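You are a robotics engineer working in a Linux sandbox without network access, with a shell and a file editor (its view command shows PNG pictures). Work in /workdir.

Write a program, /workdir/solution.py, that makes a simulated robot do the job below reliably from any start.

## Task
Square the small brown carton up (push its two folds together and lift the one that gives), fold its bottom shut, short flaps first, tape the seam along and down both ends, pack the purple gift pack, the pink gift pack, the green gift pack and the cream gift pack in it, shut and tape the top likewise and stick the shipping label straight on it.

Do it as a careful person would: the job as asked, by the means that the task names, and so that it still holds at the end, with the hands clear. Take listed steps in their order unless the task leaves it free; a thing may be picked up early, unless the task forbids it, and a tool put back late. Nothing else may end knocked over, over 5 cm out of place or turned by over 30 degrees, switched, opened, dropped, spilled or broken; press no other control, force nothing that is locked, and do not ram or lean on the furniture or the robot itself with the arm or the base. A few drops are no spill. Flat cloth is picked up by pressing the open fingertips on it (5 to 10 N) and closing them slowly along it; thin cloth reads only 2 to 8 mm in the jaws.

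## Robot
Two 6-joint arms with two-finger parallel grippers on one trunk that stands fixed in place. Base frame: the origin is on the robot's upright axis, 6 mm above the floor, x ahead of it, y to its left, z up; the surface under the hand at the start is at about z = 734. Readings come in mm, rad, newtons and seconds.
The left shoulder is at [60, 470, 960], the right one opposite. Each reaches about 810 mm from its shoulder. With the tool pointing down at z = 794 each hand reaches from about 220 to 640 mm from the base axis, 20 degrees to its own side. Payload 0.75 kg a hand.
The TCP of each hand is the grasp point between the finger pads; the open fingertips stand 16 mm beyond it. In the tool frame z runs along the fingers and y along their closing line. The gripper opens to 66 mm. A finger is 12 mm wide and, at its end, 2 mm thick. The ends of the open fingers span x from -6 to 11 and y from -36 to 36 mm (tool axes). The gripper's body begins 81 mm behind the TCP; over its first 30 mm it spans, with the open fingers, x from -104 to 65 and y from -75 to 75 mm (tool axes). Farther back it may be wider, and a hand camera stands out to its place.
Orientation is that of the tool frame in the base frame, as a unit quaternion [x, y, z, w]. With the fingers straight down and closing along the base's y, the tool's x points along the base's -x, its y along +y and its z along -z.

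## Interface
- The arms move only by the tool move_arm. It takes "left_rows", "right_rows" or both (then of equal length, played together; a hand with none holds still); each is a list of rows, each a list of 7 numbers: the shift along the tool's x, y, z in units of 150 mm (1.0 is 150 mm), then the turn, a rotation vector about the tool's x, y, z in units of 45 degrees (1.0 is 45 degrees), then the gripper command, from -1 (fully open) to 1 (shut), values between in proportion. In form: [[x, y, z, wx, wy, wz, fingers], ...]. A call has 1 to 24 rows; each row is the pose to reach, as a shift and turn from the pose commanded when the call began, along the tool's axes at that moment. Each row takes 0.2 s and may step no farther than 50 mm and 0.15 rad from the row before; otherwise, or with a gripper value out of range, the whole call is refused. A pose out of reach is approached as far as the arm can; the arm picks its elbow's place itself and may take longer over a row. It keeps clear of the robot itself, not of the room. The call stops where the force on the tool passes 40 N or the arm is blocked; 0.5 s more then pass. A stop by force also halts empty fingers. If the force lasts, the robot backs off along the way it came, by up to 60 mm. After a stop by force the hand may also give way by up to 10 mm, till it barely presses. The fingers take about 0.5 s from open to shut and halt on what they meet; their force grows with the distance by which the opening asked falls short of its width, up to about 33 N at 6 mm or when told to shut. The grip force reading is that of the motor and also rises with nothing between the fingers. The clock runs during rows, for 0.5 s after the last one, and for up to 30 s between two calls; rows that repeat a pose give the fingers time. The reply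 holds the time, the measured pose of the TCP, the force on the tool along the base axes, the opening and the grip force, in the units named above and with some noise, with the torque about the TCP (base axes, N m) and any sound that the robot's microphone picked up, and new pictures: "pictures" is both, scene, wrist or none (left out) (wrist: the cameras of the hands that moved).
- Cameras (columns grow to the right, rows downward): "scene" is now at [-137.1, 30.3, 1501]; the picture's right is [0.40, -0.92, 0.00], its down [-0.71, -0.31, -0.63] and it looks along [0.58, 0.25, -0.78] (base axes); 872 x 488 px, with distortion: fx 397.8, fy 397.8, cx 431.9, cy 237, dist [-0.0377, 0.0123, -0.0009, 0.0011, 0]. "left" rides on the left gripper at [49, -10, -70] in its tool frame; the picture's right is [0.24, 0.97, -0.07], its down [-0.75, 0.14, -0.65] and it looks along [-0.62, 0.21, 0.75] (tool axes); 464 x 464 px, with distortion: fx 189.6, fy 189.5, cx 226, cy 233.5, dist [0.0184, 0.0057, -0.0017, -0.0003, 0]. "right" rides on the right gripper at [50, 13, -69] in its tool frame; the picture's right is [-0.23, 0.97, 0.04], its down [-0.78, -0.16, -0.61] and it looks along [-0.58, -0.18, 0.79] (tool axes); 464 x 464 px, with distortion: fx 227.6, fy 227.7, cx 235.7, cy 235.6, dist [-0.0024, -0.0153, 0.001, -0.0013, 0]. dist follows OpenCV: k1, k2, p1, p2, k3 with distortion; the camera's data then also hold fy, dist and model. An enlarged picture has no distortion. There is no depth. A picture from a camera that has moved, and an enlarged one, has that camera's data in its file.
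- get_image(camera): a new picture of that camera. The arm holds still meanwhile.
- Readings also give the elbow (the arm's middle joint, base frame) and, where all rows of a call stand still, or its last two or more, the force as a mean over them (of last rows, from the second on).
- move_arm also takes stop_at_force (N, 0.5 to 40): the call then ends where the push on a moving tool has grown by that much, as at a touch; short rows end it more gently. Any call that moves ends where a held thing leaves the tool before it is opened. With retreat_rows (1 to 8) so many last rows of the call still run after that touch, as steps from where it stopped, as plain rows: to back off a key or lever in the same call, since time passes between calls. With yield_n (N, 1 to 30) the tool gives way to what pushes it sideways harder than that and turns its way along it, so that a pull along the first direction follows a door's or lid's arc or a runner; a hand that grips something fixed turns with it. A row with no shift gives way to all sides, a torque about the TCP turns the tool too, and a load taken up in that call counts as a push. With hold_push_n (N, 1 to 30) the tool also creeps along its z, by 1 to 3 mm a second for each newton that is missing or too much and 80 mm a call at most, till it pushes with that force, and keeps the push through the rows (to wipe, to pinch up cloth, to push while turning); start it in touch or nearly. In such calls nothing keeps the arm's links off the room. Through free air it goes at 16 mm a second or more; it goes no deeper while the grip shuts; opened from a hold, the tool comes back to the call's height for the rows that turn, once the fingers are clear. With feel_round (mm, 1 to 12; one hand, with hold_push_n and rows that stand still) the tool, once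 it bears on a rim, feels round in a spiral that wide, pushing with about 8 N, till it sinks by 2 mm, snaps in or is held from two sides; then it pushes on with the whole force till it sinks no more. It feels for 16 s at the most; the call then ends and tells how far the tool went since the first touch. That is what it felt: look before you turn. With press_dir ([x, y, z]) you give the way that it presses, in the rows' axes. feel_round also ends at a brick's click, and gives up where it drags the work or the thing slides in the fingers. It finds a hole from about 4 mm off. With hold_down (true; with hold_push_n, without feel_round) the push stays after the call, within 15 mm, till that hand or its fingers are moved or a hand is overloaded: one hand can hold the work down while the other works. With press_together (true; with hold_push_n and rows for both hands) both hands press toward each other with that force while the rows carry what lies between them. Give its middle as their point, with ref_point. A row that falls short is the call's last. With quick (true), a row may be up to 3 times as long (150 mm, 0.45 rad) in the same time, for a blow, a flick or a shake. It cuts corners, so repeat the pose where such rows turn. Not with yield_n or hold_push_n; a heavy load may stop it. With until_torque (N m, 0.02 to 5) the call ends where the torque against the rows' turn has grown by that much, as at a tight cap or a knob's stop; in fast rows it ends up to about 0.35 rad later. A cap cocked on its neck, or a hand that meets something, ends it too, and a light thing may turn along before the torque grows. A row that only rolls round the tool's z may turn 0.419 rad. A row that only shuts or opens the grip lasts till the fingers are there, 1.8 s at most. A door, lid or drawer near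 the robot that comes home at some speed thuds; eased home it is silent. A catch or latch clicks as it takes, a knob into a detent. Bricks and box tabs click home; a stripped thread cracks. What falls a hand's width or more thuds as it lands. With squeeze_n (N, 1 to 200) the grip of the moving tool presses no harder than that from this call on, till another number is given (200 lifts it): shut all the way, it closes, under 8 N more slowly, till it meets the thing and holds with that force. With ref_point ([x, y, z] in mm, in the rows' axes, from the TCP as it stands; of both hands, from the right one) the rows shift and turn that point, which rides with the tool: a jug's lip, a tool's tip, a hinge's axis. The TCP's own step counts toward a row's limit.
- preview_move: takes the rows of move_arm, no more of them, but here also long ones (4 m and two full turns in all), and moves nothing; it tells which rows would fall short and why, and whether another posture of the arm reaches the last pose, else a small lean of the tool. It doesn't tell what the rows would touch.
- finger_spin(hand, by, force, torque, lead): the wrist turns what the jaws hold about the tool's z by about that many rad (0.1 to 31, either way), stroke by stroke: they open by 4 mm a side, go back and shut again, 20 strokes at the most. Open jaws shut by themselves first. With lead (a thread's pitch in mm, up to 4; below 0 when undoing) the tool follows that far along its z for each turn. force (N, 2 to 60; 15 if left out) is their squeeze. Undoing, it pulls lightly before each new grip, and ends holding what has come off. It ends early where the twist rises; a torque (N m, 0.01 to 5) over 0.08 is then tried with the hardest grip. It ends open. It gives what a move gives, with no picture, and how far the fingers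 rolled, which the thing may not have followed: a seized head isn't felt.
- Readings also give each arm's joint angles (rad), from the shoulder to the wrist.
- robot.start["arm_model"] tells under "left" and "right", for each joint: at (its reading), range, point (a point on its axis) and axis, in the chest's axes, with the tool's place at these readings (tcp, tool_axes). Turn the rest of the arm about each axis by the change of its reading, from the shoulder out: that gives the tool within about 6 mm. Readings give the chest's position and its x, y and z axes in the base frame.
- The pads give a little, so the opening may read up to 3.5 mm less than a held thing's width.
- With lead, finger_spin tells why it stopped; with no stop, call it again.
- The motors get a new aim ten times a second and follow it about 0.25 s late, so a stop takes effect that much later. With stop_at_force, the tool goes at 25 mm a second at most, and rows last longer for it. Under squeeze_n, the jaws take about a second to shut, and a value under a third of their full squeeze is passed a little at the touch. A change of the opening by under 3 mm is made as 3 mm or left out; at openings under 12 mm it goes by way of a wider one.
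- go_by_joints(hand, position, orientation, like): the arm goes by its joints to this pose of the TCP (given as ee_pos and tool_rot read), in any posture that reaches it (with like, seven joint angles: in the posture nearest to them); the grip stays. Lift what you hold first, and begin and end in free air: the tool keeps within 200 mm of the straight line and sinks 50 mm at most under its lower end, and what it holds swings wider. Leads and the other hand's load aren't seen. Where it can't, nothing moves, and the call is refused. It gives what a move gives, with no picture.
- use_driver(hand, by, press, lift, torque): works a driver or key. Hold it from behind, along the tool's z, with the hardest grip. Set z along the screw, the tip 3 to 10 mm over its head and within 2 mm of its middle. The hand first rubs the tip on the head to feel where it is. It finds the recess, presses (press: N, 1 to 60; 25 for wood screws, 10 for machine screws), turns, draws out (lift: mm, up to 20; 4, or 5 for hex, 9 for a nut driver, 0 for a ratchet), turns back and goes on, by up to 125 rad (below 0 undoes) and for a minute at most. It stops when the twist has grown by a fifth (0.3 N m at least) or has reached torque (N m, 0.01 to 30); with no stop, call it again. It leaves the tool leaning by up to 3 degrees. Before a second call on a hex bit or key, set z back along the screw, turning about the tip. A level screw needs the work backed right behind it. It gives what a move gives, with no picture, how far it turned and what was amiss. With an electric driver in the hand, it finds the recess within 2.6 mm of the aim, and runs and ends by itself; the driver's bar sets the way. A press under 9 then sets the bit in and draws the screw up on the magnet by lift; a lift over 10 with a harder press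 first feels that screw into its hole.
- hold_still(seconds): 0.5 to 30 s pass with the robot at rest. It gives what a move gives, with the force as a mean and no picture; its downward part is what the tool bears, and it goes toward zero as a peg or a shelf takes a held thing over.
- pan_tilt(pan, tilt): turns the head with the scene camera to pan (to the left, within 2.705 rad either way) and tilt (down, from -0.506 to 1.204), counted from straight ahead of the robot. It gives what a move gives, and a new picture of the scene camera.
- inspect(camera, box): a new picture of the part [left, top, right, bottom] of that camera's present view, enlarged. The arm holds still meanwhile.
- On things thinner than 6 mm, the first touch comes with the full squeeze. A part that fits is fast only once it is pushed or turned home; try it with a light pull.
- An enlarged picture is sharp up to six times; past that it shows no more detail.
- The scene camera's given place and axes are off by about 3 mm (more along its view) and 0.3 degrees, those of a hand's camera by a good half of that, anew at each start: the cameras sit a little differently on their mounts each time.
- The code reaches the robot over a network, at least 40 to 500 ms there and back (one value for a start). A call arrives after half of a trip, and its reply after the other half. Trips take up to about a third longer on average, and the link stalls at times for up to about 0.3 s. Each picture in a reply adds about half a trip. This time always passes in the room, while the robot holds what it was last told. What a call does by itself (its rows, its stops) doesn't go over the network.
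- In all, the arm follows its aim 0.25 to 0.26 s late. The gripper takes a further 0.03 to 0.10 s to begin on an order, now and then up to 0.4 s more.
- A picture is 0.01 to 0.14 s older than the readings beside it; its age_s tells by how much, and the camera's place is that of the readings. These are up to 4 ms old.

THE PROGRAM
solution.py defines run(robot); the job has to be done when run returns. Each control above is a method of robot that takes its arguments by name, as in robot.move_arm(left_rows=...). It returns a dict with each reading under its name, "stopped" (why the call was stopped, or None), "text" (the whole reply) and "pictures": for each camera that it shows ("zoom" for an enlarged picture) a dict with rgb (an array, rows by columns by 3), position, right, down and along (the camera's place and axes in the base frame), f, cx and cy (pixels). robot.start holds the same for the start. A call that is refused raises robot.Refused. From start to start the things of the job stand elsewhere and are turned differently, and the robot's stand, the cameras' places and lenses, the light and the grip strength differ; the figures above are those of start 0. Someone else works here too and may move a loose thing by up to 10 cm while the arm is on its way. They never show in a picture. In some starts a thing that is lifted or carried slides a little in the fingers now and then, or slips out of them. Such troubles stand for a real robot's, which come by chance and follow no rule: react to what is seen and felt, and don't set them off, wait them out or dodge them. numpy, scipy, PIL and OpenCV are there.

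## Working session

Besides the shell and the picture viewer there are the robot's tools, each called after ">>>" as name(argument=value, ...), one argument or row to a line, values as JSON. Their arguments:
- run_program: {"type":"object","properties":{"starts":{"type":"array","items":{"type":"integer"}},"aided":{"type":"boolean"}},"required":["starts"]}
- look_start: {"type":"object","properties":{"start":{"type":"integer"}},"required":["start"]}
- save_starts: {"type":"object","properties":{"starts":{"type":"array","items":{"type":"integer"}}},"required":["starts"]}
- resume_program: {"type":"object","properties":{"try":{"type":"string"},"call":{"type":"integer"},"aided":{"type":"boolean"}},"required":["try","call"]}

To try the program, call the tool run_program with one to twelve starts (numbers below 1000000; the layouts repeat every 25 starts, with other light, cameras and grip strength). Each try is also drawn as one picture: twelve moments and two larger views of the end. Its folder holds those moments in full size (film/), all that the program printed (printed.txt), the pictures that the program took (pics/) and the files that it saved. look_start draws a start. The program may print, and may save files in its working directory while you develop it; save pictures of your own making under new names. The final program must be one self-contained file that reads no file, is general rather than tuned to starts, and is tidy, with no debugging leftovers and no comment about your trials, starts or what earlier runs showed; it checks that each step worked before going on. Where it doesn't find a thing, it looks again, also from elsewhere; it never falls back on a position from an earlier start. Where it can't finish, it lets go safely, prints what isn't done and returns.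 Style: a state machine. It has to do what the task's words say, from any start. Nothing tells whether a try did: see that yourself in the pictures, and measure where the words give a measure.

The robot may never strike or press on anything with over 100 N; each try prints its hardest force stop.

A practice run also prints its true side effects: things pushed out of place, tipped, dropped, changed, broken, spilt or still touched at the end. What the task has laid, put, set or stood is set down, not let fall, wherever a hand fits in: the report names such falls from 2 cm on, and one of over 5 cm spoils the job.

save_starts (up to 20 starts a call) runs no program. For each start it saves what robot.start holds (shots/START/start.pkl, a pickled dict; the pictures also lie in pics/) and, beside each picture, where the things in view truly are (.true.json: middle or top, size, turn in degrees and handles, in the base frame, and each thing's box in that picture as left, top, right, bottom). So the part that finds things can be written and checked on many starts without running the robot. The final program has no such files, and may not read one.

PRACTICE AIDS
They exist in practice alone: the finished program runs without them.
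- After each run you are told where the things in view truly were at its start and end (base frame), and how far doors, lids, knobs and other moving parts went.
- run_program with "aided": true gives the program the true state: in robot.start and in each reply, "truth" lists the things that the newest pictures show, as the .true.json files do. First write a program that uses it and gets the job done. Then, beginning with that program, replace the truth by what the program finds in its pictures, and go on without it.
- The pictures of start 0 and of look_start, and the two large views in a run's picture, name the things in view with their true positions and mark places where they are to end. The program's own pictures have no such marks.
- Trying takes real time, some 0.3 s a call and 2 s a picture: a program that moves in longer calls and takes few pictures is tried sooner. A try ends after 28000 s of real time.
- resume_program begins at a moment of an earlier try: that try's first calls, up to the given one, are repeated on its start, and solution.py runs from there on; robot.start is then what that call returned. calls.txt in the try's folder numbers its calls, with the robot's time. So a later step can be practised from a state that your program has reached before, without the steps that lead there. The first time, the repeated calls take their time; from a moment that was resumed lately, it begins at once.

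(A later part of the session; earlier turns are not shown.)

View /workdir/v/a.png

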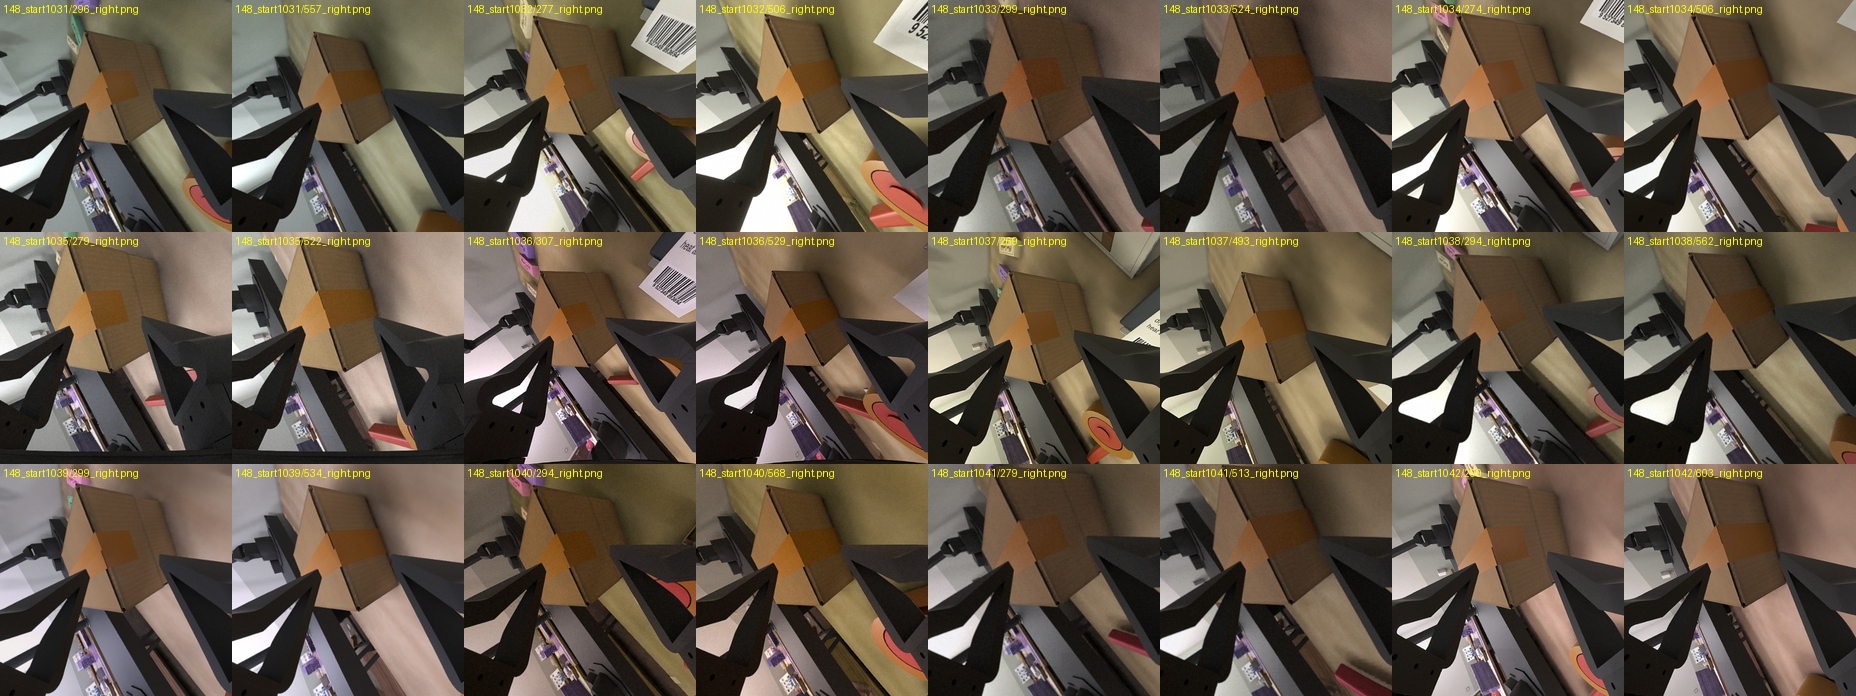

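View /workdir/v/b.png

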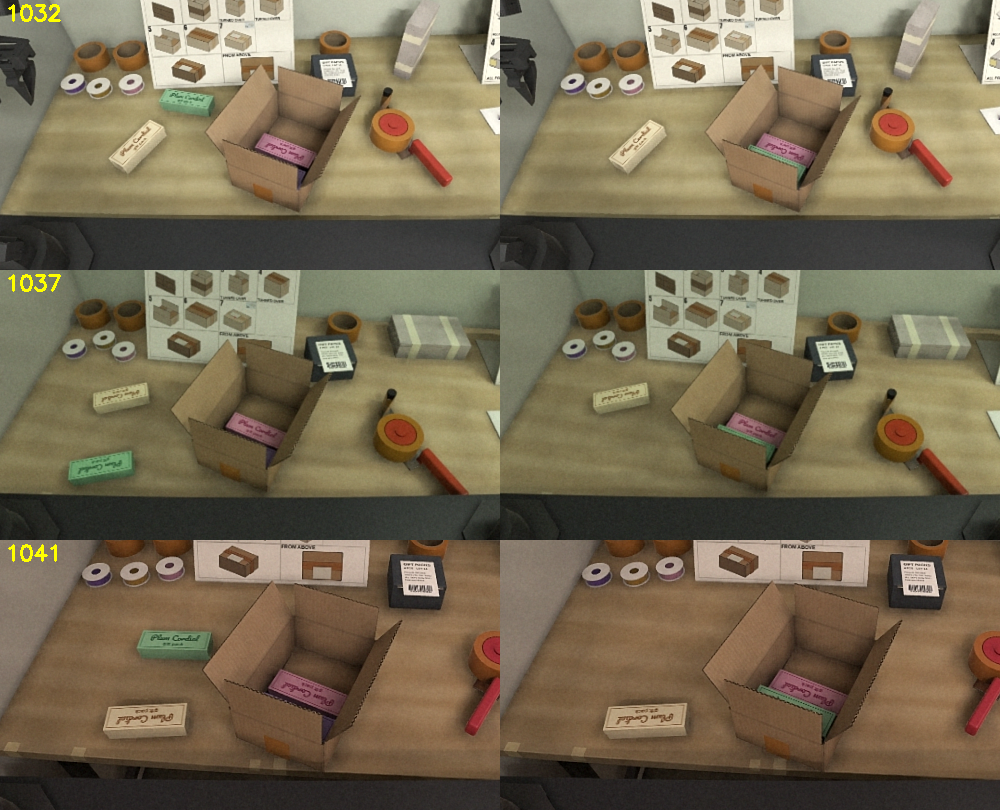

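```bash
cd /workdir && for d in runs/148_*; do cmp solution.py $d/solution.py || echo DIFF $d; done; wc -l solution.py; grep -nE "#" solution.py | grep -v -- '# -----'; grep -niE "trial|debug|todo:|start [0-9]|layout|run [0-9]|truth|sys\.path|[^_.a-z]open\(" solution.py; sync; echo checked
```

```text
2161 solution.py
653:        def misses(trial):
654:            built = np.asarray(build(trial))
953:        trial = carton.folded({index: carton.upper[index] + change})
954:        blocks = trial.blocks()[:8]
957:        found.append(((view.contrast(edges, blurred, 3.0) - 0.4).sum() / (len(edges) + 8) - 0.001 * abs(change), trial))
966:    trials = [vec(x, 0, 0, 0, pitch, 0) for x in np.linspace(-2, 2, 5) * spread[0] for pitch in np.arange(-30, 45, 2.0)]
967:    scores = np.zeros(len(trials))
970:        edges = np.array([outline.of(moved(placed(trial), shape)) for trial in trials])
972:    numbers, share = fit(views, lambda n: moved(placed(n), shape), trials[scores.argmax()], spread, (7, 5, 3, 2, 1.5))
1007:    def scores(sighting, trials, width):
1012:        blurred, turns = cv2.GaussianBlur(view.tones, (0, 0), 2.0), Rotation.from_rotvec(trials @ axes).as_matrix()
1019:    trials = coarse[(each * near).argmax(1)][:, None] + fine
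1020:    return [own[scores(sighting, own, 4.0).argmax()] for sighting, own in zip(sightings, trials)]
checked
```

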